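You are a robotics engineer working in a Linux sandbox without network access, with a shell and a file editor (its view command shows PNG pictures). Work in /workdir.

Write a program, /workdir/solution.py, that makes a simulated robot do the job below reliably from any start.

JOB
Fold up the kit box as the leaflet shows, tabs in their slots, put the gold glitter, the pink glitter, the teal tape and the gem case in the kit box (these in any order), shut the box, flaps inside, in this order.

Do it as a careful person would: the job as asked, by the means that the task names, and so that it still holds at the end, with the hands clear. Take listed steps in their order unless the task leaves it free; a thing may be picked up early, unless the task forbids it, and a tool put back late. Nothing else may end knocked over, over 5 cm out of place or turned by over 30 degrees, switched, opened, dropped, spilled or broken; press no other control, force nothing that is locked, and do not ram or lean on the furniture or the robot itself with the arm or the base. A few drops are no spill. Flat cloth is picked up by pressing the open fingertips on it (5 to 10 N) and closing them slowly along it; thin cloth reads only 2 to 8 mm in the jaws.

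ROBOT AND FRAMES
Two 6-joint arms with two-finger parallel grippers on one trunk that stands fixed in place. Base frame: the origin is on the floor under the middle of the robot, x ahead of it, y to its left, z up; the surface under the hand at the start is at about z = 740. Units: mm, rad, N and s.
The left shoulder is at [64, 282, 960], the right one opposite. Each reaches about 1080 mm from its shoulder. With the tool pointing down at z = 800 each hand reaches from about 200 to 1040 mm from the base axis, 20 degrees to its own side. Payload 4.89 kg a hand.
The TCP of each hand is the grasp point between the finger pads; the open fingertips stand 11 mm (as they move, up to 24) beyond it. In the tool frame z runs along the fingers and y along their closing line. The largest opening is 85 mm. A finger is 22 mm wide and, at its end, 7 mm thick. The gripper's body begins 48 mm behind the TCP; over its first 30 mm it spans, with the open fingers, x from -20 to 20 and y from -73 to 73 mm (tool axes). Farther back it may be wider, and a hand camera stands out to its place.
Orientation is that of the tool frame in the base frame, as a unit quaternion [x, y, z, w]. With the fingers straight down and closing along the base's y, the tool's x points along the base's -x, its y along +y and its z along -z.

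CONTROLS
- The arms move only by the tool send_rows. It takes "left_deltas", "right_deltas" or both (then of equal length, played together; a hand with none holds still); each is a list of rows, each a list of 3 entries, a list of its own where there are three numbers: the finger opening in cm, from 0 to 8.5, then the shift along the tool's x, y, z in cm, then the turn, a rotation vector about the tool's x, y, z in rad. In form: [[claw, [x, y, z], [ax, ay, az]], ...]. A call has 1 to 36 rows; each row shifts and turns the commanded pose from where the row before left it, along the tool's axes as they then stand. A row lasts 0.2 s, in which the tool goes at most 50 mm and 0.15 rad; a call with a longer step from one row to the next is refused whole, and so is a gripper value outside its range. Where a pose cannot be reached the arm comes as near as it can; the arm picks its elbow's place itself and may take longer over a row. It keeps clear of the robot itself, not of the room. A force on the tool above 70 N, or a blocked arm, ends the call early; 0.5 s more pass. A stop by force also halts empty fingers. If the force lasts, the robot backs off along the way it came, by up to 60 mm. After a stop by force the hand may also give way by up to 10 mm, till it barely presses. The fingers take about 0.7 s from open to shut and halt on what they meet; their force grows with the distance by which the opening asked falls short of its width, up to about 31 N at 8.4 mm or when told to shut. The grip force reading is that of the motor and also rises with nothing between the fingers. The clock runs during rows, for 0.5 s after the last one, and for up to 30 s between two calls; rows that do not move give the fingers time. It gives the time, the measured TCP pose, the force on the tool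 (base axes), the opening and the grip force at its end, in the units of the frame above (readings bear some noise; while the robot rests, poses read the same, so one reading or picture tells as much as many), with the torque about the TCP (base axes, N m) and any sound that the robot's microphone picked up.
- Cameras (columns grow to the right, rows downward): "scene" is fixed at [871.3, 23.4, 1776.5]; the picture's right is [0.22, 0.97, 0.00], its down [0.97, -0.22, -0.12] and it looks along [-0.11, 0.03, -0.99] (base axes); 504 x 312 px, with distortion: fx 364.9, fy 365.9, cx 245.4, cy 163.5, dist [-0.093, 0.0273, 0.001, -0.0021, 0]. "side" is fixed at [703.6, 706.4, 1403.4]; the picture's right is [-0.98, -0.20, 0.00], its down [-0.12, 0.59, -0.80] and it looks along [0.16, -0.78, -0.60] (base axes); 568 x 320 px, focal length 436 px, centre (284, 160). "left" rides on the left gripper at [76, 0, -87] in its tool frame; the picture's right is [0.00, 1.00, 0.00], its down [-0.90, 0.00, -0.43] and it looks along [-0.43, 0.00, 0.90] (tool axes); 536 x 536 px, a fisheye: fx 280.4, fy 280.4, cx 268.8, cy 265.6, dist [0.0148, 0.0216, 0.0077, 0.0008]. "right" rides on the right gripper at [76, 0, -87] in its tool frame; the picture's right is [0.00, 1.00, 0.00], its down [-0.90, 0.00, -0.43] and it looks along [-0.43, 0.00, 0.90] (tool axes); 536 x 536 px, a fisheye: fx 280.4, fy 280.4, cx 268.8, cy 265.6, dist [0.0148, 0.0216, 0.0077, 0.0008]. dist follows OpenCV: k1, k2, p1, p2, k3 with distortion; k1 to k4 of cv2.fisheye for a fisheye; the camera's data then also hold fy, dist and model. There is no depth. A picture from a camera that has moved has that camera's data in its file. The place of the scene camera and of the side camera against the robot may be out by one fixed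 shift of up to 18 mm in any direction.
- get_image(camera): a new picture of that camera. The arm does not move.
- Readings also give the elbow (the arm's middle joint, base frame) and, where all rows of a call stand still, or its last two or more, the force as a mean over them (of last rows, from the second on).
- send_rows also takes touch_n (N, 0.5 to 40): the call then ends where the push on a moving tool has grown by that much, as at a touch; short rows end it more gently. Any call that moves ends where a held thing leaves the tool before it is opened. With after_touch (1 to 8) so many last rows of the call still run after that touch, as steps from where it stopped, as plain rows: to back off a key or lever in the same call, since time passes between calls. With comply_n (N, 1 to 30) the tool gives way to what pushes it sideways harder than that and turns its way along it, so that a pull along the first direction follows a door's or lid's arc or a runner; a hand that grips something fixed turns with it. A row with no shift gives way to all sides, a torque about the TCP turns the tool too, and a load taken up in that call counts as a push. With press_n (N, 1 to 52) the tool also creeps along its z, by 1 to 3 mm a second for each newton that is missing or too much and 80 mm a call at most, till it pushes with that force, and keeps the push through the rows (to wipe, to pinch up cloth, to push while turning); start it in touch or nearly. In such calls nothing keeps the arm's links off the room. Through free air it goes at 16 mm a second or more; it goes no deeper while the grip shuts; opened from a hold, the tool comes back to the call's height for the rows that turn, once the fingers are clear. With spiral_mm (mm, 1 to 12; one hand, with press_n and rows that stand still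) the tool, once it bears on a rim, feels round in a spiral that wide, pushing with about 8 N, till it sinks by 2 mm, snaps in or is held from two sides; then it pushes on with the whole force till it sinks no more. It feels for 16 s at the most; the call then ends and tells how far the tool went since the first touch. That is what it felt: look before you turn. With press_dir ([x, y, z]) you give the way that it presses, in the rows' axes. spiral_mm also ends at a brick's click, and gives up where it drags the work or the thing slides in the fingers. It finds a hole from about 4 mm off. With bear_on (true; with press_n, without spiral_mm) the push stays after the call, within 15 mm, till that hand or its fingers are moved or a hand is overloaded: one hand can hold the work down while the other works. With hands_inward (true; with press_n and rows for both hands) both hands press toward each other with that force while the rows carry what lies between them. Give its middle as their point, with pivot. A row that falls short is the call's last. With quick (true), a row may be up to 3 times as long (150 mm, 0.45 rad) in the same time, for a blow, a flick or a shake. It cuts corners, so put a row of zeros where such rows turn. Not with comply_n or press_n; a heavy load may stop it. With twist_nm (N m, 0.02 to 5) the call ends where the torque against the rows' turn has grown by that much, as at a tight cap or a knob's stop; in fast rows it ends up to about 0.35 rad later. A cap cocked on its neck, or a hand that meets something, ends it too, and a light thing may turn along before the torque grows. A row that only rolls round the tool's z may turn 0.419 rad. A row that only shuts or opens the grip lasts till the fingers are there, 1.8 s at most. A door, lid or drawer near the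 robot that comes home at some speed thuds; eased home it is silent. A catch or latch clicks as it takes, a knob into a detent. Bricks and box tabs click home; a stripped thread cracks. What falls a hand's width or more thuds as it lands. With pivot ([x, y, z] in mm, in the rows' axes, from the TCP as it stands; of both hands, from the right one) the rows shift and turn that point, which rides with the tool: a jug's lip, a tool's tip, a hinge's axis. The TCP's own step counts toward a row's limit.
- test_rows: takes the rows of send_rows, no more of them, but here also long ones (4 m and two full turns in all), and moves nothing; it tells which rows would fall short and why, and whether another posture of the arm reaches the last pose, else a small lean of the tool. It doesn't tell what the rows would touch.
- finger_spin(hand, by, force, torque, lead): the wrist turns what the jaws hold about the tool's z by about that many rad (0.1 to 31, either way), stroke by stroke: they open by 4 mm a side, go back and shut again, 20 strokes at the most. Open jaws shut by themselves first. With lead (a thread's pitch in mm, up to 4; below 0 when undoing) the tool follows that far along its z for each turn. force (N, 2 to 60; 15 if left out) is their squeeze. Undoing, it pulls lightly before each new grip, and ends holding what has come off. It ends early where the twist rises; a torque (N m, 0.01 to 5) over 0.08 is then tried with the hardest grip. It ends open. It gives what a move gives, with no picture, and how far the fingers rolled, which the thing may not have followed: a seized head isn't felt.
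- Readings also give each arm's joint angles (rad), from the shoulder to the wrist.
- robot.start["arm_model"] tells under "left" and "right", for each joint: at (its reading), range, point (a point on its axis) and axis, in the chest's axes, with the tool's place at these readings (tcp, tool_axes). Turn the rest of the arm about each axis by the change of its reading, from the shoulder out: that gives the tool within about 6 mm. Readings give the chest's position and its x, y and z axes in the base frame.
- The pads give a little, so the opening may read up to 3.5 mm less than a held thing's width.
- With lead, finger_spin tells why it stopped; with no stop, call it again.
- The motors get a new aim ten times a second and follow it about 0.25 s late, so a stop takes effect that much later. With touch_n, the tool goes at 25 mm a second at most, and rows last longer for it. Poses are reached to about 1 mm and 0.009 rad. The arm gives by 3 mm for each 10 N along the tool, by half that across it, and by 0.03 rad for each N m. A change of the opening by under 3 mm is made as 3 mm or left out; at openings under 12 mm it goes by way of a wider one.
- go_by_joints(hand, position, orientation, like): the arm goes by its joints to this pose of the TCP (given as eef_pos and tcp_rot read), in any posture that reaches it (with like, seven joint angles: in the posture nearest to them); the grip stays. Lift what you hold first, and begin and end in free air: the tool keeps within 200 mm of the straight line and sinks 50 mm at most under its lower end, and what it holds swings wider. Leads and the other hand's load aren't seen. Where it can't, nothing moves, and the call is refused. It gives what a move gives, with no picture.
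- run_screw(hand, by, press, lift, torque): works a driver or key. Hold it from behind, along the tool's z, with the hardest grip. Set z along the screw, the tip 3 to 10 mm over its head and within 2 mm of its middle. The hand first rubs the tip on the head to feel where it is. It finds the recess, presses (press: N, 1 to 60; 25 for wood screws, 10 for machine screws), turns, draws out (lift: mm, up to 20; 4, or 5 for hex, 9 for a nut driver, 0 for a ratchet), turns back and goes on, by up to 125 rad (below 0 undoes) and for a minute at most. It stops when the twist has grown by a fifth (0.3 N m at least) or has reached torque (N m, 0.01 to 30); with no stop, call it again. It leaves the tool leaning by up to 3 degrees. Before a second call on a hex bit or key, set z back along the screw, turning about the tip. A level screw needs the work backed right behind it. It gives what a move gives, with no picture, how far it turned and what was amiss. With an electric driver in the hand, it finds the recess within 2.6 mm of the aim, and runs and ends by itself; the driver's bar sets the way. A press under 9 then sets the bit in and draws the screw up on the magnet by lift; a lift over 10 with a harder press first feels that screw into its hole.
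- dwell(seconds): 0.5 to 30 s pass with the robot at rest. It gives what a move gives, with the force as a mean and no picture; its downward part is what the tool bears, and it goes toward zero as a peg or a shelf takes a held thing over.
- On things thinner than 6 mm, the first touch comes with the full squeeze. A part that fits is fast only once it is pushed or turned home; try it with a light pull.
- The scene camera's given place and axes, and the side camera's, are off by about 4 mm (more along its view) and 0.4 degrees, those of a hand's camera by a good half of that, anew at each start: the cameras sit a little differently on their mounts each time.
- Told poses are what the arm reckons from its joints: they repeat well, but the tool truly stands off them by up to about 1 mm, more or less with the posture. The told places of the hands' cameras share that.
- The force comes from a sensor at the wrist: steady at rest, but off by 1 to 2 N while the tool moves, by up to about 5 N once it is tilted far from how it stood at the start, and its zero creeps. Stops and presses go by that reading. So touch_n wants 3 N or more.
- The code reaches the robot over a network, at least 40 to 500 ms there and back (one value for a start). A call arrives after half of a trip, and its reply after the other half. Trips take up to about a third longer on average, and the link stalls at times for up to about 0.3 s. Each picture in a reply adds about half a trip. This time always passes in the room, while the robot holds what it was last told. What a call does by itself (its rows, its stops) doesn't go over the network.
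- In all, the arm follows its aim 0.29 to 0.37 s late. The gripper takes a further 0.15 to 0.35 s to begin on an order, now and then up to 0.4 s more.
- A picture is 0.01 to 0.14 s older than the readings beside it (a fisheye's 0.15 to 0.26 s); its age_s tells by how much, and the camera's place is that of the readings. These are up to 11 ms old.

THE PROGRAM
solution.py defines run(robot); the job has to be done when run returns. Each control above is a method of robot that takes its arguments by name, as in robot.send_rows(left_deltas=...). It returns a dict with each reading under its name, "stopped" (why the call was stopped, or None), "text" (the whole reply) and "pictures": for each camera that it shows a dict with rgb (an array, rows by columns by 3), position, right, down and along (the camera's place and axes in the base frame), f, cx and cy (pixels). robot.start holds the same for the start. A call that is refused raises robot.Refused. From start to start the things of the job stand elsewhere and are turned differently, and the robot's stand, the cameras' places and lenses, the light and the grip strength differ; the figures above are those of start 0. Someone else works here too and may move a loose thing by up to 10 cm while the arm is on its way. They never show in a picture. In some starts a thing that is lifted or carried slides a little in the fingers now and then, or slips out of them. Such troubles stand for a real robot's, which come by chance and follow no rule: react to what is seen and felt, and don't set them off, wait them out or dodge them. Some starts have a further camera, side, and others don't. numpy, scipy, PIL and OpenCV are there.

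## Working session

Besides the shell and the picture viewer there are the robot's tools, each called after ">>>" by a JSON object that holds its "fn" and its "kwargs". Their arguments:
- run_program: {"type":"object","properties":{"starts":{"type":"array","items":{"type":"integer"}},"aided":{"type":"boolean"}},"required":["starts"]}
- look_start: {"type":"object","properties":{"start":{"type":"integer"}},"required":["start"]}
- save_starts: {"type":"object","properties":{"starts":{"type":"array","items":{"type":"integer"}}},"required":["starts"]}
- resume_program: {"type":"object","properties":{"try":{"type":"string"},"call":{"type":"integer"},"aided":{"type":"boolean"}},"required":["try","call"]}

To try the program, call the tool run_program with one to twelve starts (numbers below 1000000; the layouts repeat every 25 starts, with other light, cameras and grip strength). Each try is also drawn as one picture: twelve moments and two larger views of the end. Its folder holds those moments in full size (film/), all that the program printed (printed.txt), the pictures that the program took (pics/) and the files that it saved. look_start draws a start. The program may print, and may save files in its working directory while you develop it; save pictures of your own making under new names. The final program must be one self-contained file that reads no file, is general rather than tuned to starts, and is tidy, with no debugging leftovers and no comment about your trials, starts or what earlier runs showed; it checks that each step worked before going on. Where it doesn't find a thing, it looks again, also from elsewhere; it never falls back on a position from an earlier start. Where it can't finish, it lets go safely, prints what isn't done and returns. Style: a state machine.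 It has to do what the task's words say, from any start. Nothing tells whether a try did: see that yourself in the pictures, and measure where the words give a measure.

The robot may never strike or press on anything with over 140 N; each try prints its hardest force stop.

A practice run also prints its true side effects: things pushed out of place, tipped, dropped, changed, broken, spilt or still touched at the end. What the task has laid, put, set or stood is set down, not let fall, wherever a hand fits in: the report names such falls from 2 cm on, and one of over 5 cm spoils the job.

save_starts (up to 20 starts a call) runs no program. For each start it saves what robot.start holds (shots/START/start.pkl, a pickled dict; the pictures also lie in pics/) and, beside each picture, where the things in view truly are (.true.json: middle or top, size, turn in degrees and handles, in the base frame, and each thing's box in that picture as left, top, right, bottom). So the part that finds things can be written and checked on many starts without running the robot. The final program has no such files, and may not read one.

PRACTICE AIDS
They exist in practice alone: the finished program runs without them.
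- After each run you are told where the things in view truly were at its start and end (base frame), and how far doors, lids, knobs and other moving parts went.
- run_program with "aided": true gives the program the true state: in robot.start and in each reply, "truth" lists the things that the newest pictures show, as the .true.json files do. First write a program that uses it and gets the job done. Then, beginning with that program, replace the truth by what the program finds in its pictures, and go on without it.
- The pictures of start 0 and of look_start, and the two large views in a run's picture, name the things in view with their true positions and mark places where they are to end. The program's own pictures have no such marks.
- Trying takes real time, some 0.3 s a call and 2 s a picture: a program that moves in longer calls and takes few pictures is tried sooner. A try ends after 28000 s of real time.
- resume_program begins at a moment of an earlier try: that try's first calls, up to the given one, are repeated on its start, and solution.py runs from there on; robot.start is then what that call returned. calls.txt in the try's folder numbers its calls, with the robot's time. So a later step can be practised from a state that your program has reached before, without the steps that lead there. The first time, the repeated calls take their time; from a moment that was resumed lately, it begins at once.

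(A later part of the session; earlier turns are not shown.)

>>> {"fn": "run_program", "kwargs": {"starts": [0], "aided": true}}

```text
start 0: the program ran to its end; ended at 12 s after 14 calls; force stops 0; side effects: none; picture: runs/003_start0/film.png
truly, at the start (base frame, mm): kit box middle [772.0, -138.0, 741.0], turned -3.0 degrees; gold glitter middle [981.0, 127.0, 758.0], turned -88.0 degrees; kit box inside top [772.0, -136.0, 743.0], turned -3.0 degrees; pink glitter middle [986.0, -23.0, 758.0], turned -88.0 degrees; teal tape middle [983.0, 52.0, 757.0], turned -88.0 degrees; gem case middle [988.0, -103.0, 757.0], turned -88.0 degrees; kit box left front ear middle [656.0, -225.0, 741.0], turned to -0.0 degrees (shut 90.0, open 0.0); kit box inner wall middle [764.0, -286.0, 741.0], turned to -0.0 degrees (shut 90.0, open 0.0); kit box wall top middle [766.0, -258.0, 741.0], turned to -0.0 degrees (shut 90.0, open 0.0); kit box front wall middle [767.0, -230.0, 741.0], turned to -0.0 degrees (shut 90.0, open 0.0); kit box left side middle [660.0, -132.0, 741.0], turned to -0.0 degrees (shut 90.0, open 0.0); kit box right front ear middle [879.0, -236.0, 741.0], turned to -0.0 degrees (shut 90.0, open 0.0); kit box left back ear middle [665.0, -41.0, 741.0], turned to 0.0 degrees (shut 90.0, open 0.0); kit box back wall middle [777.0, -46.0, 741.0], turned to -0.0 degrees (shut 90.0, open 0.0); kit box lid flap middle [785.0, 122.0, 741.0], turned to 0.0 degrees (shut 90.0, open 0.0); kit box right side middle [883.0, -144.0, 741.0], turned to -0.0 degrees (shut 90.0, open 0.0)
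truly, at the end (base frame, mm): kit box middle [772.0, -138.0, 741.0], turned -3.0 degrees; gold glitter middle [981.0, 127.0, 758.0], turned -88.0 degrees; kit box inside top [772.0, -136.0, 743.0], turned -3.0 degrees; pink glitter middle [986.0, -23.0, 758.0], turned -88.0 degrees; teal tape middle [983.0, 52.0, 757.0], turned -88.0 degrees; gem case middle [988.0, -103.0, 757.0], turned -88.0 degrees; kit box front wall middle [767.0, -230.0, 741.0], turned to -0.0 degrees (shut 90.0, open 0.0); kit box wall top middle [766.0, -258.0, 741.0], turned to -0.0 degrees (shut 90.0, open 0.0); kit box inner wall middle [764.0, -286.0, 741.0], turned to -0.0 degrees (shut 90.0, open 0.0); kit box left front ear middle [656.0, -225.0, 741.0], turned to -0.0 degrees (shut 90.0, open 0.0); kit box left side middle [660.0, -132.0, 741.0], turned to -0.0 degrees (shut 90.0, open 0.0); kit box right front ear middle [879.0, -236.0, 741.0], turned to -0.0 degrees (shut 90.0, open 0.0); kit box right side middle [883.0, -144.0, 741.0], turned to -0.0 degrees (shut 90.0, open 0.0); kit box back wall middle [777.0, -46.0, 741.0], turned to -0.0 degrees (shut 90.0, open 0.0); kit box left back ear middle [665.0, -41.0, 741.0], turned to 0.0 degrees (shut 90.0, open 0.0); kit box right back ear middle [888.0, -52.0, 741.0], turned to 0.0 degrees (shut 90.0, open 0.0)
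truly, parts that move: kit box left front ear turns from 90 (shut) to 0 (open) degrees: -0 at the start, -0 to -0 on the way, -0 at the end; kit box inner wall turns from 90 (shut) to 0 (open) degrees: -0 at the start, -0 to -0 on the way, -0 at the end; kit box wall top turns from 90 (shut) to 0 (open) degrees: -0 at the start, -0 to -0 on the way, -0 at the end; kit box front wall turns from 90 (shut) to 0 (open) degrees: -0 at the start, -0 to -0 on the way, -0 at the end; kit box left side turns from 90 (shut) to 0 (open) degrees: -0 at the start, -0 to -0 on the way, -0 at the end; kit box right front ear turns from 90 (shut) to 0 (open) degrees: -0 at the start, -0 to -0 on the way, -0 at the end; kit box left back ear turns from 90 (shut) to 0 (open) degrees: 0 at the start, 0 to 0 on the way, 0 at the end; kit box back wall turns from 90 (shut) to 0 (open) degrees: -0 at the start, -0 to -0 on the way, -0 at the end
eys([])
time: 10.6
left_eef_pos: [660.7, 300.1, 998.7]
left_tcp_rot: [-0.001, 1.0, -0.003, -0.002]
left_contact_force: [-0.3, -0.8, 0.1]
left_moment: [0.11, -0.06, 0.0]
left_width: 85.3
left_finger_force: 0.0
left_joint angles: [-0.026, 0.302, 0.0, 1.592, 1.89, 1.566, -0.024]
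left_elbow: [187.2, 415.9, 1366.0]
right_eef_pos: [739.9, -241.4, 799.5]
right_tcp_rot: [0.003, 0.976, 0.001, -0.219]
right_contact_force: [0.2, -0.7, 0.6]
right_moment: [0.08, -0.02, -0.04]
right_width: 85.3
right_finger_force: 0.0
right_joint angles: [0.056, 0.93, 0.0, 1.04, 1.531, 1.543, 0.056]
right_elbow: [400.1, -394.1, 1214.0]
right joints allow a turn about the tool's z of: [2.967, -2.967]
chest position: [0.2, -0.1, 960.0]
chest axes: [[1.0, 0.0, 0.0], [0.0, 1.0, 0.0001], [0.0, -0.0001, 1.0]]
dict_keys(['stopped', 'text', 'time', 'left_eef_pos', 'left_tcp_rot', 'left_contact_force', 'left_moment', 'left_width', 'left_finger_force', 'left_joint angles', 'left_elbow', 'right_eef_pos', 'right_tcp_rot', 'right_contact_force', 'right_moment', 'right_width', 'right_finger_force', 'right_joint angles', 'right_elbow', "right joints allow a turn about the tool's z of", 'chest position', 'chest axes', 'truth', 'pictures']) dict_keys([])
time: 12.1
left_eef_pos: [660.4, 300.9, 998.5]
left_tcp_rot: [-0.001, 1.0, -0.003, -0.003]
left_contact_force: [-0.2, -0.1, 0.0]
left_moment: [0.01, -0.03, 0.0]
left_width: 85.3
left_finger_force: 0.1
left_joint angles: [-0.026, 0.302, 0.0, 1.592, 1.89, 1.566, -0.024]
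left_elbow: [187.2, 415.9, 1366.0]
right_eef_pos: [739.3, -239.6, 900.7]
right_tcp_rot: [-0.001, 0.977, 0.0, -0.214]
right_contact_force: [0.4, -0.3, 0.2]
right_moment: [0.03, 0.03, -0.04]
right_width: 0.0
right_finger_force: 21.2
right_joint angles: [0.059, 0.836, 0.0, 0.946, 1.353, 1.548, 0.052]
right_elbow: [375.0, -394.0, 1244.9]
right joints allow a turn about the tool's z of: [2.967, -2.967]
chest position: [0.2, -0.0, 960.0]
chest axes: [[1.0, 0.0, 0.0], [0.0, 1.0, 0.0], [0.0, 0.0, 1.0]]
dict_keys(['stopped', 'text', 'time', 'left_eef_pos', 'left_tcp_rot', 'left_contact_force', 'left_moment', 'left_width', 'left_finger_force', 'left_joint angles', 'left_elbow', 'right_eef_pos', 'right_tcp_rot', 'right_contact_force', 'right_moment', 'right_width', 'right_finger_force', 'right_joint angles', 'right_elbow', "right joints allow a turn about the tool's z of", 'chest position', 'chest axes', 'truth', 'pictures']) dict_keys([])
dict_keys(['stopped', 'text', 'taken', 'truth', 'pictures'])
```

```bash
cd /workdir; ls -R runs/003_start0 | head -60; cat runs/003_start0/calls.txt; head -c 3000 runs/003_start0/printed.txt; grep -n "^\['" runs/003_start0/printed.txt
```

```text
runs/003_start0:
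calls.txt
film
film.png
pics
printed.txt
solution.py

runs/003_start0/film:
00_0s.png
01_0s.png
02_5s.png
03_5s.png
04_5s.png
05_5s.png
06_11s.png
07_11s.png
08_11s.png
09_11s.png
10_12s.png
11_12s.png

runs/003_start0/pics:
000_left.json
000_left.png
000_right.json
000_right.png
000_scene.json
000_scene.png
000_side.json
000_side.png
002_left.json
002_left.png
004_left.json
004_left.png
007_left.json
007_left.png
010_right.json
010_right.png
013_right.json
013_right.png
015_right.json
015_right.png
016_side.json
016_side.png
1 1.9 s send_rows
2 2.0 s get_image
3 3.3 s send_rows
4 3.3 s get_image
5 5.5 s send_rows
6 5.5 s get_image
7 7.8 s send_rows
8 9.5 s send_rows
9 9.5 s get_image
10 10.6 s send_rows
11 10.8 s get_image
12 12.1 s send_rows
13 12.1 s get_image
14 12.2 s get_image
[{'name': 'kit box', 'centre': [772.0, -138.0, 741.0], 'size': [173.0, 133.0, 3.0], 'yaw': -3.0, 'tilt': 0, 'foot_top_z': [740.0, 743.0]}, {'name': 'gold glitter', 'centre': [981.0, 127.0, 758.0], 'size': [38.0, 38.0, 20.0], 'yaw': -88.0, 'tilt': 0, 'foot_top_z': [748.0, 768.0]}, {'name': 'kit box inside', 'top': [772.0, -136.0, 743.0], 'size': [146.0, 96.0], 'yaw': -3.0}, {'name': 'pink glitter', 'centre': [986.0, -23.0, 758.0], 'size': [38.0, 38.0, 20.0], 'yaw': -88.0, 'tilt': 0, 'foot_top_z': [748.0, 768.0]}, {'name': 'teal tape', 'centre': [983.0, 52.0, 757.0], 'size': [42.0, 42.0, 18.0], 'yaw': -88.0, 'tilt': 0, 'foot_top_z': [748.0, 766.0]}, {'name': 'gem case', 'centre': [988.0, -103.0, 757.0], 'size': [50.0, 34.0, 18.0], 'yaw': -88.0, 'tilt': 0, 'foot_top_z': [748.0, 766.0]}, {'name': 'kit box left front ear', 'centre': [656.0, -225.0, 741.0], 'handles': [[665.0, -248.0, 741.0]], 'moves': 'turns', 'axis': [-1.0, 0.05, 0.0], 'pivot': [657.0, -195.0, 741.0], 'now': -0.0, 'shut_open': [90.0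, 0.0]}, {'name': 'kit box inner wall', 'centre': [764.0, -286.0, 741.0], 'handles': [[763.0, -302.0, 741.0]], 'moves': 'turns', 'axis': [-1.0, 0.05, 0.0], 'pivot': [766.0, -261.0, 741.0], 'now': -0.0, 'shut_open': [90.0, 0.0]}, {'name': 'kit box wall top', 'centre': [766.0, -258.0, 741.0], 'moves': 'turns', 'axis': [-1.0, 0.05, 0.0], 'pivot': [766.0, -254.0, 741.0], 'now': -0.0, 'shut_open': [90.0, 0.0]}, {'name': 'kit box front wall', 'centre': [767.0, -230.0, 741.0], 'moves': 'turns', 'axis': [-1.0, 0.05, 0.0], 'pivot': [768.0, -204.0, 741.0], 'now': -0.0, 'shut_open': [90.0, 0.0]}, {'name': 'kit box left side', 'centre': [660.0, -132.0, 741.0], 'moves': 'turns', 'axis': [0.05, 1.0, 0.0], 'pivot': [685.0, -133.0, 741.0], 'now': -0.0, 'shut_open': [90.0, 0.0]}, {'name': 'kit box right front ear', 'centre': [879.0, -236.0, 741.0], 'handles': [[873.0, -258.0, 741.0]], 'moves': 'turns', 'axis': [-1.0, 0.05, 0.0], 'pivot': [881.0, -207.0, 741.0], 'now': -0.0, 'shut_open': [90.0, 0.0]}, {'name': 'kit box left back ear', 'centre': [665.0, -41.0, 741.0], 'handles': [[676.0, -20.0, 741.0]], 'moves': 'turns', 'axis': [1.0, -0.05, 0.0], 'pivot': [663.0, -69.0, 741.0], 'now': 0.0, 'shut_open': [90.0, 0.0]}, {'name': 'kit box back wall', 'centre': [777.0, -46.0, 741.0], 'moves': 'turns', 'axis': [1.0, -0.05, 0.0], 'pivot': [775.0, -71.0, 741.0], 'now': -0.0, 'shut_open': [90.0, 0.0]}, {'name': 'kit box lid flap', 'centre': [785.0, 122.0, 741.0], 'handles': [[786.0, 135.0, 741.0]], 'moves': 'turns', 'axis': [1.0, -0.05, 0.0], 'pivot': [784.0, 101.0, 741.0], 'now': 0.0, 'shut_open': [90.0, 0.0]}, {'name': 'kit box right side', 'centre': [883.0, -144.0, 741.0], 'moves': 'turns', 'axis': [-0.05, -1.0, 0.0], 'pivot': [858.0, -142.0, 741.0], 'now': -0.0, 'shut_open': [90.0, 0.0]}]
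['Refused', 'start']
time: 1.9
left_eef_pos: [859.7, 170.3, 1000.1]
left_tcp_rot: [-0.002, 0.954, 0.001, 0.298]
left_contact_force: [0.8, -0.6, 1.2]
left_moment: [0.05, 0.18, 0.03]
left_width: 82:['Refused', 'start']
```

View /workdir/runs/003_start0/film.png

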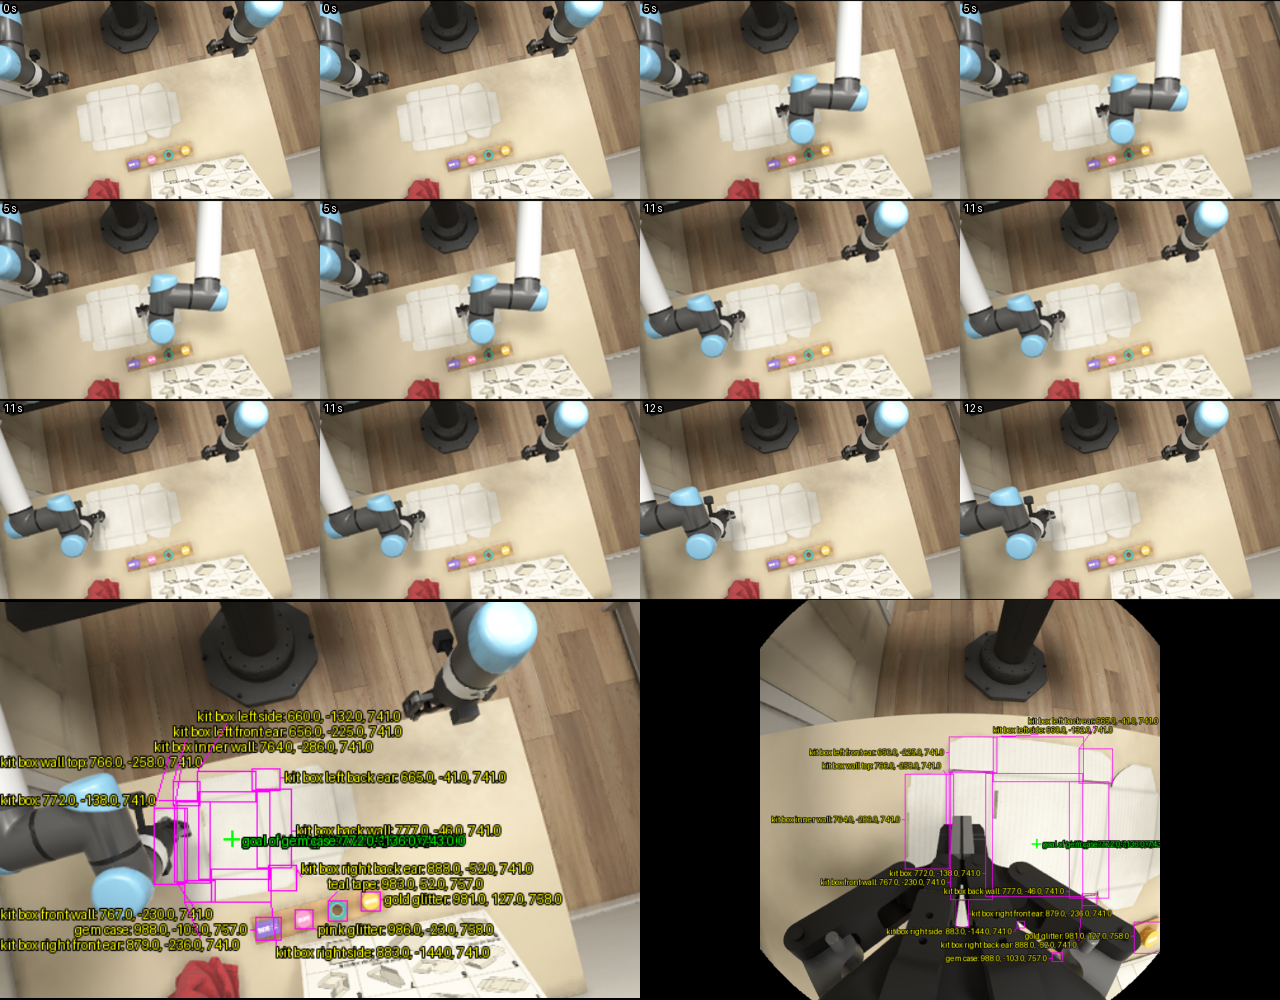

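```bash
cd /workdir; python3 -c "
from PIL import Image
d='runs/003_start0/pics/'
W=Image.new('RGB',(536*3,536*2))
for i,n in enumerate(['002_left','004_left','007_left','010_right','013_right','015_right']):
    im=Image.open(d+n+'.png'); W.paste(im.rotate(180),((i%3)*536,(i//3)*536))
W.save('v/a.png')
im=Image.open(d+'004_left.png').rotate(180).crop((60,170,480,480)); im.resize((im.width*4,im.height*4),Image.LANCZOS).save('v/b.png')
"
```

```text
(no output)
```

View /workdir/v/a.png

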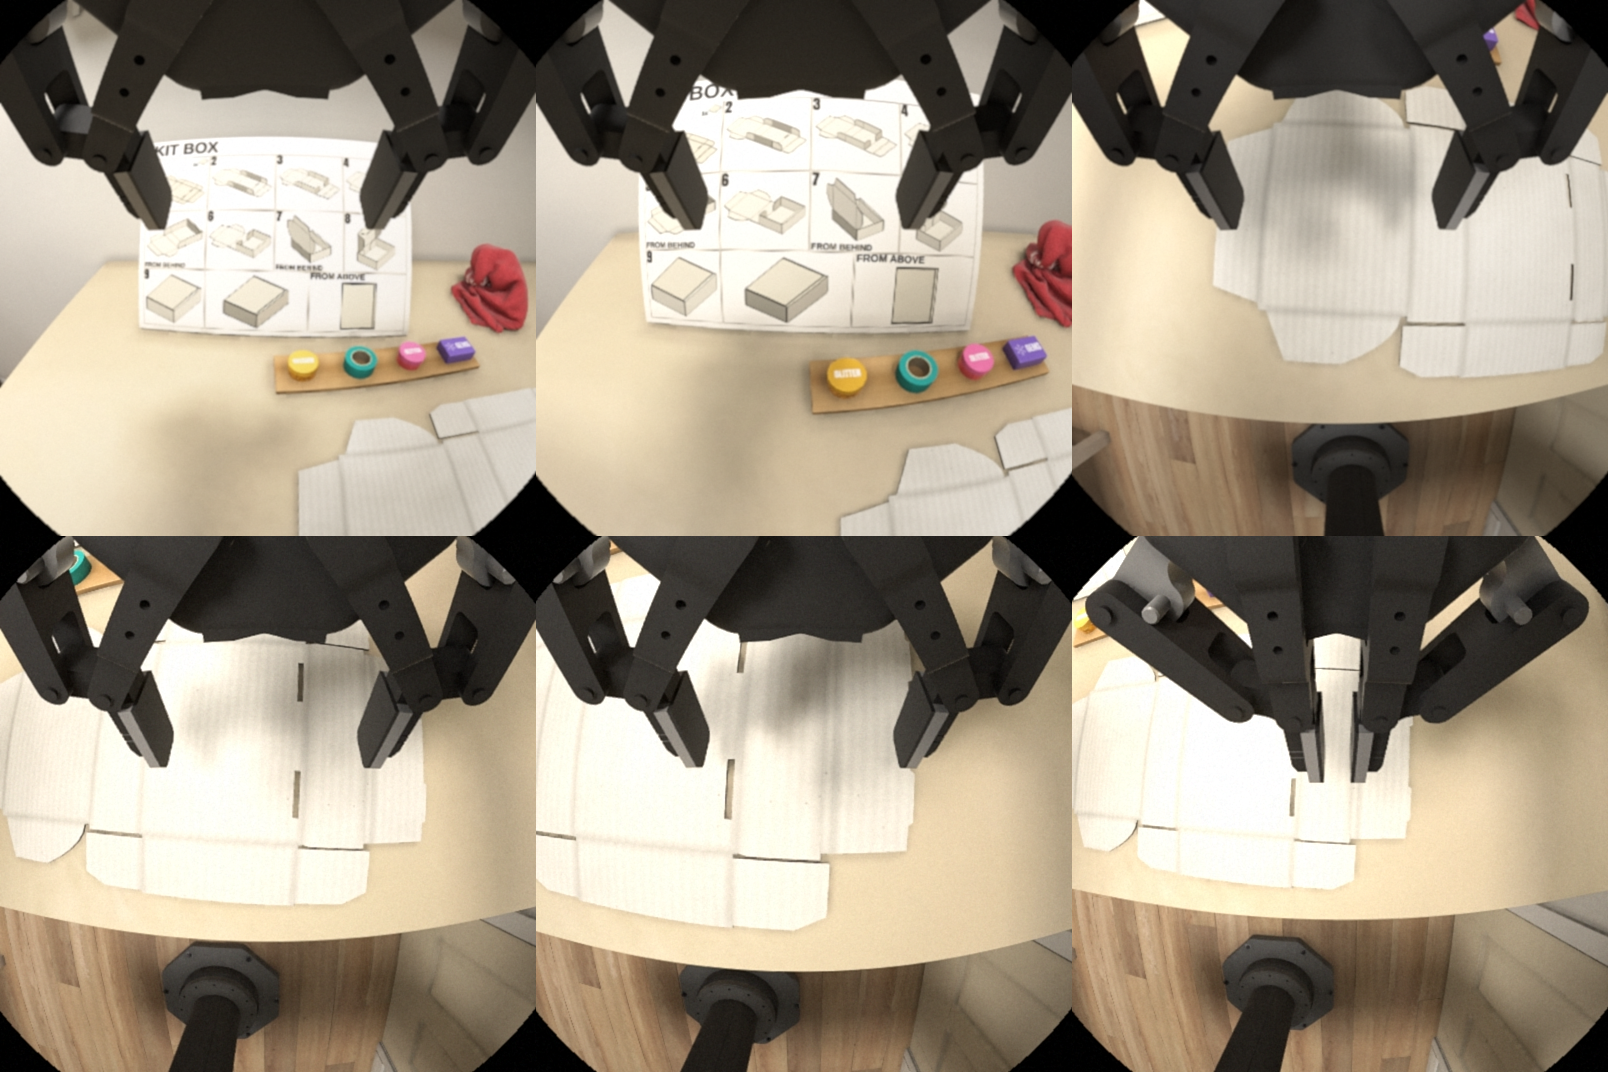

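```bash
cd /workdir; cat > solution.py <<'E'
import numpy as np
from scipy.spatial.transform import Rotation as Rot
def run(robot):
    def go(hand,p,R,w=8.5):
        s=state[0]
        p0=np.array(s[hand+'_eef_pos']);R0=Rot.from_quat(s[hand+'_tcp_rot'])
        rv=(R0.inv()*R).as_rotvec()
        n=int(max(np.linalg.norm(p-p0)/45,np.linalg.norm(rv)/0.13))+1
        rows=[]
        for i in range(n):
            Ri=R0*Rot.from_rotvec(rv*i/n)
            rows.append([w,(Ri.inv().apply((p-p0)/n)/10).tolist(),(rv/n).tolist()])
        r=robot.send_rows(**{hand+'_deltas':rows})
        print(r['stopped'], r[hand+'_eef_pos'])
        state[0]=r
    state=[robot.start]
    D=Rot.from_quat([0,1,0,0])
    R=Rot.from_euler('y',-75,degrees=True)*D
    go('left',np.array([950.,260,1030]),R)
    go('left',np.array([1080.,280,1010]),R)
    robot.get_image(camera='left')
    go('left',np.array([1080.,90,1010]),R)
    robot.get_image(camera='left')
    go('left',np.array([1030.,90,930]),R)
    robot.get_image(camera='left')
    go('left',np.array([1030.,280,930]),R)
    robot.get_image(camera='left')
E
```

```text
(no output)
```

>>> {"fn": "run_program", "kwargs": {"starts": [0]}}

```text
start 0: the program ran to its end; ended at 10 s after 9 calls; force stops 0; side effects: none; picture: runs/004_start0/film.png
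truly, at the start (base frame, mm): kit box middle [772.0, -138.0, 741.0], turned -3.0 degrees; gold glitter middle [981.0, 127.0, 758.0], turned -88.0 degrees; kit box inside top [772.0, -136.0, 743.0], turned -3.0 degrees; pink glitter middle [986.0, -23.0, 758.0], turned -88.0 degrees; teal tape middle [983.0, 52.0, 757.0], turned -88.0 degrees; gem case middle [988.0, -103.0, 757.0], turned -88.0 degrees; kit box left front ear middle [656.0, -225.0, 741.0], turned to -0.0 degrees (shut 90.0, open 0.0); kit box inner wall middle [764.0, -286.0, 741.0], turned to -0.0 degrees (shut 90.0, open 0.0); kit box wall top middle [766.0, -258.0, 741.0], turned to -0.0 degrees (shut 90.0, open 0.0); kit box front wall middle [767.0, -230.0, 741.0], turned to -0.0 degrees (shut 90.0, open 0.0); kit box left side middle [660.0, -132.0, 741.0], turned to -0.0 degrees (shut 90.0, open 0.0); kit box right front ear middle [879.0, -236.0, 741.0], turned to -0.0 degrees (shut 90.0, open 0.0); kit box left back ear middle [665.0, -41.0, 741.0], turned to 0.0 degrees (shut 90.0, open 0.0); kit box back wall middle [777.0, -46.0, 741.0], turned to -0.0 degrees (shut 90.0, open 0.0); kit box lid flap middle [785.0, 122.0, 741.0], turned to 0.0 degrees (shut 90.0, open 0.0); kit box right side middle [883.0, -144.0, 741.0], turned to -0.0 degrees (shut 90.0, open 0.0)
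truly, at the end (base frame, mm): kit box middle [772.0, -138.0, 741.0], turned -3.0 degrees; gold glitter middle [981.0, 127.0, 758.0], turned -88.0 degrees; kit box inside top [772.0, -136.0, 743.0], turned -3.0 degrees; pink glitter middle [986.0, -23.0, 758.0], turned -88.0 degrees; teal tape middle [983.0, 52.0, 757.0], turned -88.0 degrees; gem case middle [988.0, -103.0, 757.0], turned -88.0 degrees; leaflet middle [1146.0, 159.0, 873.0], turned -93.0 degrees; kit box left front ear middle [656.0, -225.0, 741.0], turned to -0.0 degrees (shut 90.0, open 0.0); kit box inner wall middle [764.0, -286.0, 741.0], turned to -0.0 degrees (shut 90.0, open 0.0); kit box wall top middle [766.0, -258.0, 741.0], turned to -0.0 degrees (shut 90.0, open 0.0); kit box front wall middle [767.0, -230.0, 741.0], turned to -0.0 degrees (shut 90.0, open 0.0); kit box left side middle [660.0, -132.0, 741.0], turned to -0.0 degrees (shut 90.0, open 0.0); goods board middle [984.0, 12.0, 744.0], turned -88.0 degrees; kit box right lid wing middle [882.0, 38.0, 741.0], turned to 0.0 degrees (shut 90.0, open 0.0); kit box lid flap middle [785.0, 122.0, 741.0], turned to 0.0 degrees (shut 90.0, open 0.0); kit box right front ear middle [879.0, -236.0, 741.0], turned to -0.0 degrees (shut 90.0, open 0.0)
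truly, parts that move: kit box left front ear turns from 90 (shut) to 0 (open) degrees: -0 at the start, -0 to -0 on the way, -0 at the end; kit box inner wall turns from 90 (shut) to 0 (open) degrees: -0 at the start, -0 to -0 on the way, -0 at the end; kit box wall top turns from 90 (shut) to 0 (open) degrees: -0 at the start, -0 to -0 on the way, -0 at the end; kit box front wall turns from 90 (shut) to 0 (open) degrees: -0 at the start, -0 to -0 on the way, -0 at the end; kit box left side turns from 90 (shut) to 0 (open) degrees: -0 at the start, -0 to -0 on the way, -0 at the end; kit box right front ear turns from 90 (shut) to 0 (open) degrees: -0 at the start, -0 to -0 on the way, -0 at the end; kit box left back ear turns from 90 (shut) to 0 (open) degrees: 0 at the start, 0 to 0 on the way, 0 at the end; kit box back wall turns from 90 (shut) to 0 (open) degrees: -0 at the start, -0 to -0 on the way, -0 at the end
None [950.1, 260.0, 1030.0]
None [1079.0, 280.0, 1010.3]
None [1080.8, 90.0, 1009.5]
None [1030.6, 90.0, 930.7]
None [1030.5, 279.5, 930.9]
```

```bash
cd /workdir; ls runs/004_start0/pics; python3 -c "
from PIL import Image
import glob
fs=sorted(glob.glob('runs/004_start0/pics/*_left.png'))[1:]
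W=Image.new('RGB',(900*2,640*2))
for i,n in enumerate(fs):
    im=Image.open(n).rotate(180).crop((43,90,493,410)).resize((900,640),Image.LANCZOS); W.paste(im,((i%2)*900,(i//2)*640))
W.save('v/a.png')
"
```

```text
000_left.json
000_left.png
000_right.json
000_right.png
000_scene.json
000_scene.png
000_side.json
000_side.png
003_left.json
003_left.png
006_left.json
006_left.png
008_left.json
008_left.png
010_left.json
010_left.png
```

View /workdir/v/a.png

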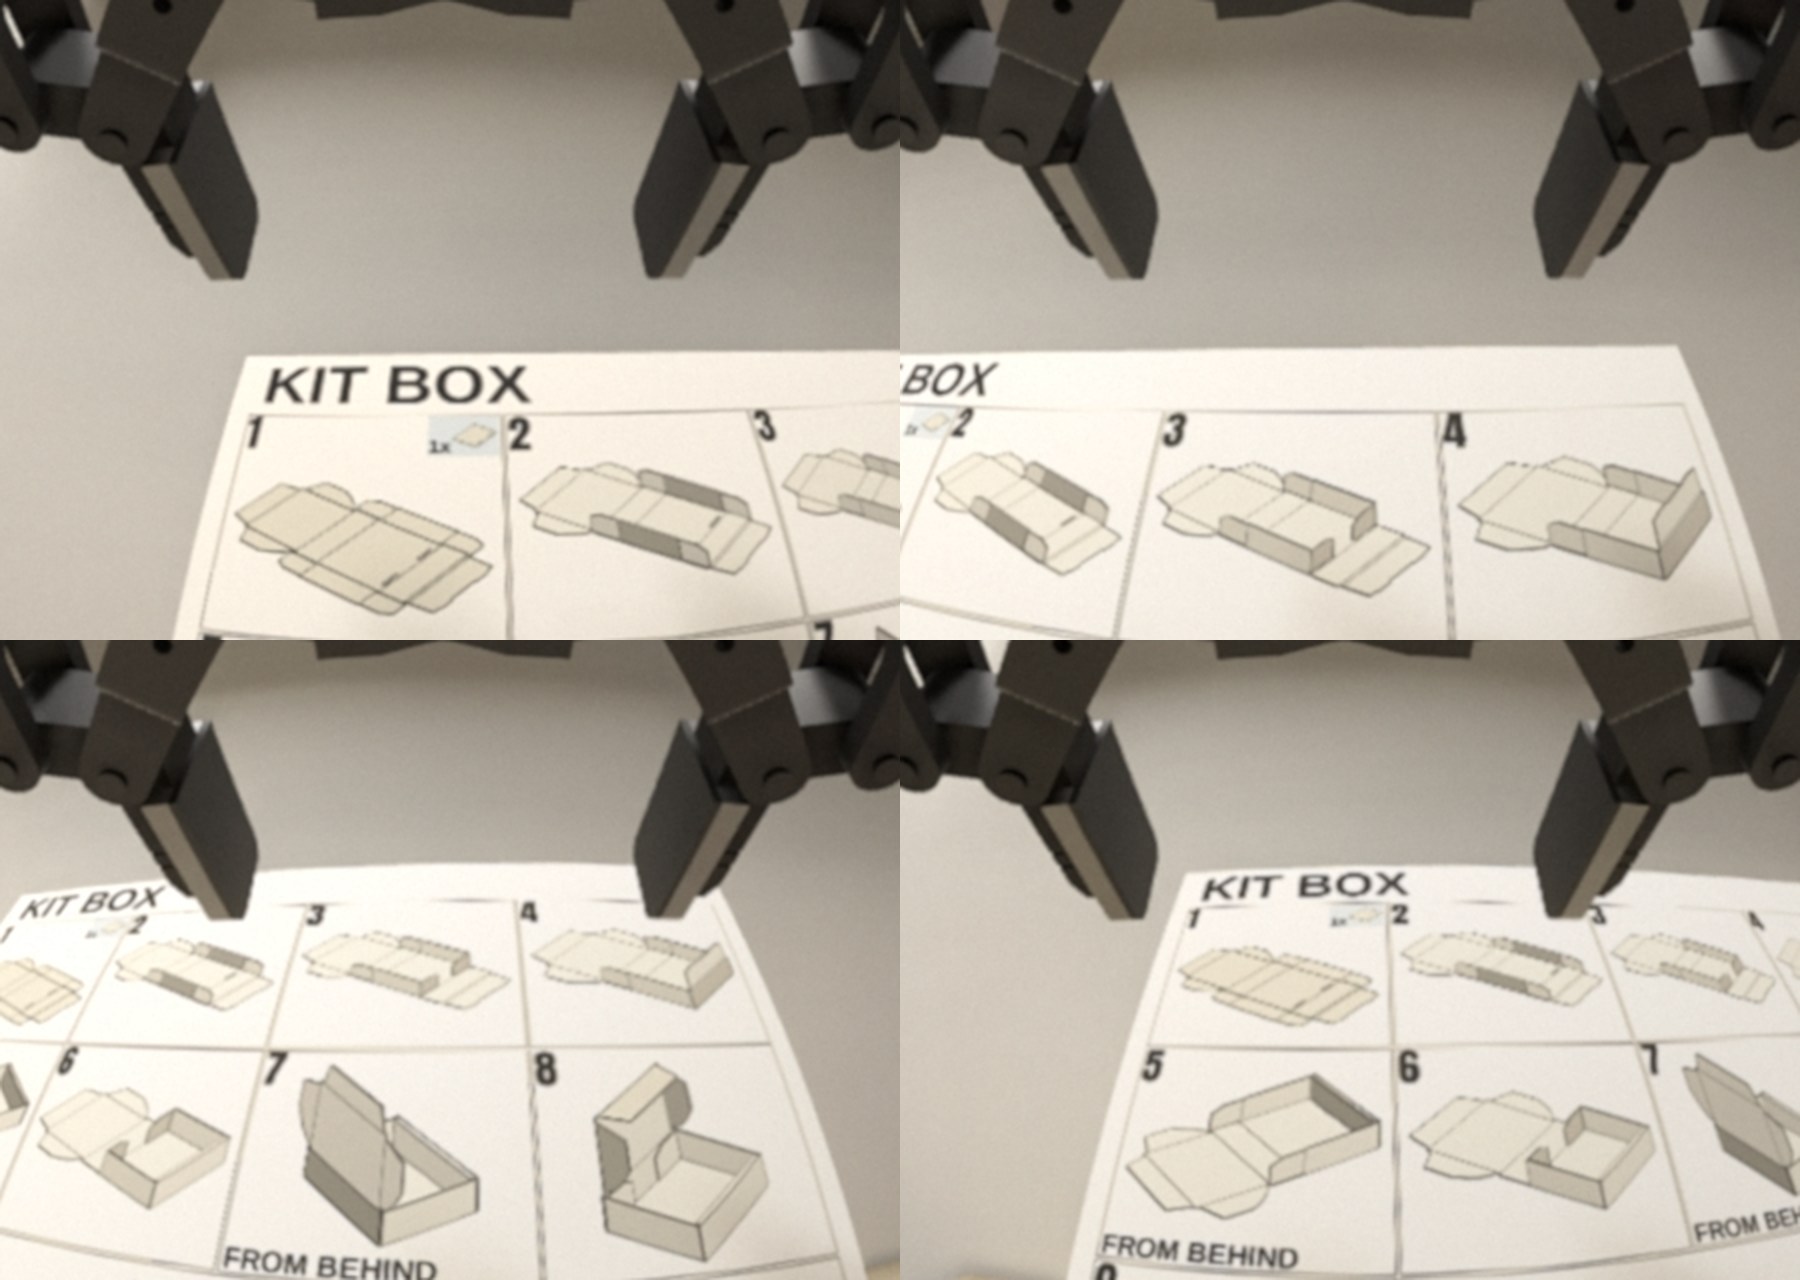

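```bash
mkdir -p /workdir/dev && cd /workdir/dev && cat > lib0.py <<'E'
import numpy as np
from scipy.spatial.transform import Rotation as Rot
np.set_printoptions(precision=1,suppress=True,linewidth=200)
def unit(v):
    v=np.asarray(v,float); return v/np.linalg.norm(v)
def frame(z,x):
    z=unit(z); x=np.asarray(x,float); x=unit(x-z*(x@z)); return Rot.from_matrix(np.c_[x,np.cross(z,x),z])
def tip_len(w):
    return 11+np.sqrt(57.5**2-(37-(85.4-w)/2)**2)-44
SH={'kit box left side':'LS','kit box right side':'RS','kit box left front ear':'LFE','kit box right front ear':'RFE','kit box left back ear':'LBE','kit box right back ear':'RBE','kit box front wall':'FW','kit box wall top':'WT','kit box inner wall':'IW','kit box back wall':'BW','kit box lid':'LID','kit box lid flap':'FL','kit box left lid wing':'LW','kit box right lid wing':'RW'}
class Rig:
    def __init__(s,robot):
        s.robot=robot; s.last=robot.start; s.w={h:min(85.,robot.start[h+'_width']) for h in('left','right')}
        for h in s.w:
            if s.w[h]<2: s.w[h]=0
        s.n=0
    def pose(s,h):
        return np.array(s.last[h+'_eef_pos']),Rot.from_quat(s.last[h+'_tcp_rot'])
    def force(s,h): return np.array(s.last[h+'_contact_force'])
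    def truth(s):
        return {t['name']:t for t in s.last.get('truth',[])}
    def say(s,tag=''):
        T=s.truth(); b=T.get('kit box',{})
        print(f"[{s.n} t={s.last['time']}] {tag}",'L',s.pose('left')[0],s.force('left'),s.last['left_width'],'R',s.pose('right')[0],s.force('right'),s.last['right_width'],'| box',b.get('centre'),b.get('yaw'),b.get('tilt'),' '.join(f"{SH[n]}={t['now']:.0f}" for n,t in sorted(T.items()) if n in SH), '|', s.last['stopped'] or '', [l for l in s.last['text'].split('\n') if not l.startswith(('left_','right_','chest','time','left joints','right joints'))] or '')
    def pic(s,c):
        s.n+=1
        return s.robot.get_image(camera=c)
    def rows(s,**kw):
        s.n+=1
        s.last=s.robot.send_rows(**kw); return s.last
    def move(s,left=None,right=None,v=200,om=0.65,hold=0,**kw):
        """each path: list of (p,R,w)"""
        paths={h:p for h,p in(('left',left),('right',right)) if p}
        k=max(len(p) for p in paths.values())
        cur={h:(*s.pose(h),s.w[h]) for h in paths}
        rows={h:[] for h in paths}
        for i in range(k):
            tg={h:paths[h][min(i,len(paths[h])-1)] for h in paths}
            n=max(int(max(np.linalg.norm(tg[h][0]-cur[h][0])/(v*.2),(cur[h][1].inv()*tg[h][1]).magnitude()/(om*.2)))+1 for h in paths)
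            for h in paths:
                p0,R0,w0=cur[h]; p,R,w=tg[h]; rv=(R0.inv()*R).as_rotvec()
                for j in range(n):
                    Ri=R0*Rot.from_rotvec(rv*j/n)
                    rows[h].append([w/10,(Ri.inv().apply((p-p0)/n)/10).tolist(),(rv/n).tolist()])
                cur[h]=tg[h]; s.w[h]=w
        for h in paths: rows[h]+=[[s.w[h]/10,[0,0,0],[0,0,0]]]*hold
        N=len(next(iter(rows.values())))
        for a in range(0,N,36):
            r=s.rows(**{h+'_deltas':rows[h][a:a+36] for h in paths},**kw)
            if r['stopped']: break
        return r
    def dwell(s,t=0.5):
        s.n+=1
        s.last=s.robot.dwell(seconds=t); return s.last
class Box:
    def __init__(s,c,yaw):
        s.c=np.array([c[0],c[1],740.]); s.R=Rot.from_euler('z',yaw,degrees=True)
    def at(s,tip,z,x,w=0):
        R=s.R*frame(z,x); return (s.c+s.R.apply(tip)-R.apply([0,0,tip_len(w)]),R,w)
def tilt(a,d):
    """tool z, leaning by a degrees, tip pointing toward the level direction d"""
    a=np.radians(a); d=unit(d); return np.array([d[0]*np.sin(a),d[1]*np.sin(a),-np.cos(a)])
E
cat > e1.py <<'E'
def run(robot):
    g=Rig(robot); b=Box([772,-138],-3)
    g.say('start')
    D=[0,0,-1]
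    g.move(right=[b.at([0,-220,30],D,[-1,0,0])],hold=4); g.say('above'); print(b.at([0,-220,30],D,[-1,0,0])[0])
    for i in range(3):
        g.rows(right_deltas=[[0,[0,0,0],[0,0,0]]]*2); g.say('zero')
    g.move(right=[b.at([0,-220,6],D,[-1,0,0])],hold=1); g.say('near')
    g.move(right=[b.at([0,-220,-6],D,[-1,0,0])],v=5,touch_n=4); g.say('touch')
    g.dwell(); g.say('dwell')
    for i in range(2):
        g.rows(right_deltas=[[0,[0,0,0],[0,0,0]]]*2); g.say('zero')
    for i in range(3):
        g.rows(right_deltas=[[0,[0,0,0.1],[0,0,0]]]+[[0,[0,0,0],[0,0,0]]]*2); g.say('+1')
    for i in range(2):
        g.rows(right_deltas=[[0,[0,0,0],[0,0,0]]]*2); g.say('zero')
    for i in range(5):
        g.rows(right_deltas=[[0,[0,0,-0.1],[0,0,0]]]+[[0,[0,0,0],[0,0,0]]]*2); g.say('-1')
    g.move(right=[b.at([0,-220,10],D,[-1,0,0]),b.at([0,-150,10],D,[-1,0,0])],hold=1); g.say('near')
    g.move(right=[b.at([0,-150,-6],D,[-1,0,0])],v=5,touch_n=4); g.say('touch')
    g.dwell(); g.say('dwell')
    for i in range(3):
        g.rows(right_deltas=[[0,[0,0,0.1],[0,0,0]]]+[[0,[0,0,0],[0,0,0]]]*2); g.say('+1')
    for i in range(3):
        g.rows(right_deltas=[[0,[0,0.5,0],[0,0,0]]]+[[0,[0,0,0],[0,0,0]]]*2); g.say('side')
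    g.rows(right_deltas=[[0,[0,0,0],[0,0,0]]]*3,press_n=6); g.say('press')
    g.dwell(); g.say('dwell')
    g.rows(right_deltas=[[0,[0,0.5,0],[0,0,0]]]*4,press_n=6); g.say('press side')
    g.dwell(); g.say('dwell')
    g.rows(right_deltas=[[0,[0,0,0],[0,0,0]]]*3,press_n=10,bear_on=True); g.say('press bear')
    g.dwell(); g.say('dwell')
    print(g.last['text'])
E
cat > mk.sh <<'E'
#!/bin/bash
cd /workdir/dev; cat "$@" > ../solution.py; python3 -m py_compile ../solution.py && echo ok; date
E
chmod +x mk.sh; ./mk.sh lib0.py e1.py
```

```text
ok
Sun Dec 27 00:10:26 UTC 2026
```

>>> {"fn": "run_program", "kwargs": {"starts": [0], "aided": true}}

```text
start 0: the program ran to its end; ended at 46 s after 34 calls; force stops 0; side effects: kb box inner is still touched; picture: runs/005_start0/film.png
truly, at the start (base frame, mm): kit box middle [772.0, -138.0, 741.0], turned -3.0 degrees; gold glitter middle [981.0, 127.0, 758.0], turned -88.0 degrees; kit box inside top [772.0, -136.0, 743.0], turned -3.0 degrees; pink glitter middle [986.0, -23.0, 758.0], turned -88.0 degrees; teal tape middle [983.0, 52.0, 757.0], turned -88.0 degrees; gem case middle [988.0, -103.0, 757.0], turned -88.0 degrees; kit box left front ear middle [656.0, -225.0, 741.0], turned to -0.0 degrees (shut 90.0, open 0.0); kit box inner wall middle [764.0, -286.0, 741.0], turned to -0.0 degrees (shut 90.0, open 0.0); kit box wall top middle [766.0, -258.0, 741.0], turned to -0.0 degrees (shut 90.0, open 0.0); kit box front wall middle [767.0, -230.0, 741.0], turned to -0.0 degrees (shut 90.0, open 0.0); kit box left side middle [660.0, -132.0, 741.0], turned to -0.0 degrees (shut 90.0, open 0.0); kit box right front ear middle [879.0, -236.0, 741.0], turned to -0.0 degrees (shut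 90.0, open 0.0); kit box left back ear middle [665.0, -41.0, 741.0], turned to 0.0 degrees (shut 90.0, open 0.0); kit box back wall middle [777.0, -46.0, 741.0], turned to -0.0 degrees (shut 90.0, open 0.0); kit box lid flap middle [785.0, 122.0, 741.0], turned to 0.0 degrees (shut 90.0, open 0.0); kit box right side middle [883.0, -144.0, 741.0], turned to -0.0 degrees (shut 90.0, open 0.0)
truly, at the end (base frame, mm): kit box middle [775.0, -114.0, 742.0], turned -3.0 degrees; gold glitter middle [981.0, 127.0, 758.0], turned -88.0 degrees; kit box inside top [775.0, -112.0, 743.0], turned -3.0 degrees; pink glitter middle [986.0, -23.0, 758.0], turned -88.0 degrees; teal tape middle [983.0, 52.0, 757.0], turned -88.0 degrees; gem case middle [988.0, -103.0, 757.0], turned -88.0 degrees; kit box inner wall middle [767.0, -262.0, 741.0], turned to 0.1 degrees (shut 90.0, open 0.0); kit box wall top middle [769.0, -234.0, 741.0], turned to -0.1 degrees (shut 90.0, open 0.0); kit box front wall middle [770.0, -206.0, 741.0], turned to -0.0 degrees (shut 90.0, open 0.0); kit box left front ear middle [659.0, -200.0, 742.0], turned to 0.0 degrees (shut 90.0, open 0.0); kit box right front ear middle [881.0, -213.0, 742.0], turned to 0.0 degrees (shut 90.0, open 0.0); kit box left side middle [664.0, -108.0, 742.0], turned to 0.0 degrees (shut 90.0, open 0.0); kit box right side middle [887.0, -120.0, 742.0], turned to 0.0 degrees (shut 90.0, open 0.0); kit box back wall middle [780.0, -22.0, 741.0], turned to 0.0 degrees (shut 90.0, open 0.0); kit box left back ear middle [669.0, -17.0, 742.0], turned to 0.0 degrees (shut 90.0, open 0.0); kit box right back ear middle [892.0, -29.0, 742.0], turned to 0.1 degrees (shut 90.0, open 0.0)
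truly, parts that move: kit box left front ear turns from 90 (shut) to 0 (open) degrees: -0 at the start, -0 to -0 on the way, 0 at the end; kit box inner wall turns from 90 (shut) to 0 (open) degrees: -0 at the start, -0 to 0.1 on the way, 0.1 at the end; kit box wall top turns from 90 (shut) to 0 (open) degrees: -0 at the start, -0.1 to -0 on the way, -0.1 at the end; kit box front wall turns from 90 (shut) to 0 (open) degrees: -0 at the start, -0 to -0 on the way, -0 at the end; kit box left side turns from 90 (shut) to 0 (open) degrees: -0 at the start, -0 to -0 on the way, 0 at the end; kit box right front ear turns from 90 (shut) to 0 (open) degrees: -0 at the start, -0 to -0 on the way, 0 at the end; kit box left back ear turns from 90 (shut) to 0 (open) degrees: 0 at the start, 0 to 0 on the way, 0 at the end; kit box back wall turns from 90 (shut) to 0 (open) degrees: -0 at the start, -0 to -0 on the way, 0 at the end
RFE=0 RS=0 WT=-0 |  
[27 t=37.3] side L [ 663.9  306.1 1054.7] [ 0.4 -0.4  0.1] 85.3 R [ 764.  -278.9  767. ] [-0.2 -2.5  6.5] 0.0 | box [773.0, -132.0, 742.0] -3.0 0 BW=-0 FW=-0 IW=0 LBE=0 LFE=0 LS=0 RBE=0 RFE=0 RS=0 WT=-0 |  
[28 t=38.5] side L [ 663.9  306.1 1054.7] [ 0.5 -0.5  0.3] 85.3 R [ 764.6 -274.   766.9] [-0.8 -2.6  7.2] 0.0 | box [773.0, -129.0, 742.0] -3.0 0 BW=-0 FW=-0 IW=0 LBE=0 LFE=0 LS=0 RBE=0 RFE=0 RS=0 WT=-0 |  
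[29 t=39.8] press L [ 663.9  306.1 1054.7] [ 0.5 -0.8  0.3] 85.3 R [ 764.4 -273.8  766.9] [-0.2 -2.   5.1] 0.0 | box [773.0, -129.0, 742.0] -3.0 0 BW=-0 FW=-0 IW=0 LBE=0 LFE=0 LS=0 RBE=0 RFE=0 RS=0 WT=-0 |  
[30 t=40.9] dwell L [ 663.9  306.1 1054.7] [ 0.4 -0.4 -0.1] 85.3 R [ 764.4 -273.8  766.9] [-0.8 -2.1  5.1] 0.0 | box [773.0, -129.0, 742.0] -3.0 0 BW=-0 FW=-0 IW=0 LBE=0 LFE=0 LS=0 RBE=0 RFE=0 RS=0 WT=-0 |  
[31 t=42.4] press side L [ 663.9  306.2 1054.7] [ 0.6 -0.4  0.1] 85.3 R [ 765.9 -253.8  767.1] [ 0.5 -2.8  6.1] 0.0 | box [775.0, -114.0, 742.0] -3.0 0 BW=0 FW=-0 IW=0 LBE=0 LFE=0 LS=0 RBE=0 RFE=0 RS=0 WT=-0 |  
[32 t=43.5] dwell L [ 664.   306.2 1054.7] [ 0.5 -0.4  0.6] 85.3 R [ 765.7 -253.5  767.1] [ 1.1 -2.1  4.8] 0.0 | box [775.0, -114.0, 742.0] -3.0 0 BW=0 FW=-0 IW=0 LBE=0 LFE=0 LS=0 RBE=0 RFE=0 RS=0 WT=-0 |  
[33 t=44.7] press bear L [ 663.8  306.2 1054.8] [ 0.2 -0.7  0.2] 85.3 R [ 765.7 -253.5  767. ] [-0.4 -3.7 11.2] 0.0 | box [775.0, -114.0, 742.0] -3.0 0 BW=0 FW=-0 IW=0 LBE=0 LFE=0 LS=0 RBE=0 RFE=0 RS=0 WT=-0 |  
[34 t=45.8] dwell L [ 663.8  306.2 1054.8] [ 0.1 -0.5  0.2] 85.3 R [ 765.7 -253.5  767. ] [-0.5 -3.8 11. ] 0.0 | box [775.0, -114.0, 742.0] -3.0 0 BW=0 FW=-0 IW=0 LBE=0 LFE=0 LS=0 RBE=0 RFE=0 RS=0 WT=-0 |  
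time: 45.8
left_eef_pos: [663.8, 306.2, 1054.8]
left_tcp_rot: [0.0, 1.0, 0.0, 0.0]
left_contact_force: [0.1, -0.5, 0.2]
left_mean force: [0.36, -0.37, 0.21]
left_moment: [0.08, 0.01, 0.0]
left_width: 85.3
left_finger_force: 0.1
left_joint angles: [-0.033, 0.274, 0.0, 1.484, 1.758, 1.571, -0.033]
left_elbow: [175.1, 417.1, 1369.0]
right_eef_pos: [765.7, -253.5, 767.0]
right_tcp_rot: [0.025, 1.0, -0.004, 0.003]
right_contact_force: [-0.5, -3.8, 11.0]
right_mean force: [-0.52, -3.7, 11.11]
right_still pressing with: 10
right_moment: [-0.02, 0.04, -0.01]
right_width: 0.0
right_finger_force: 21.1
right_joint angles: [0.049, 0.806, 0.0, 1.442, 2.253, 1.578, 0.098]
right_elbow: [366.0, -398.0, 1254.1]
chest position: [-0.1, -0.0, 960.0]
chest axes: [[1.0, 0.0, 0.0003], [0.0, 1.0, 0.0], [-0.0003, 0.0, 1.0]]
```

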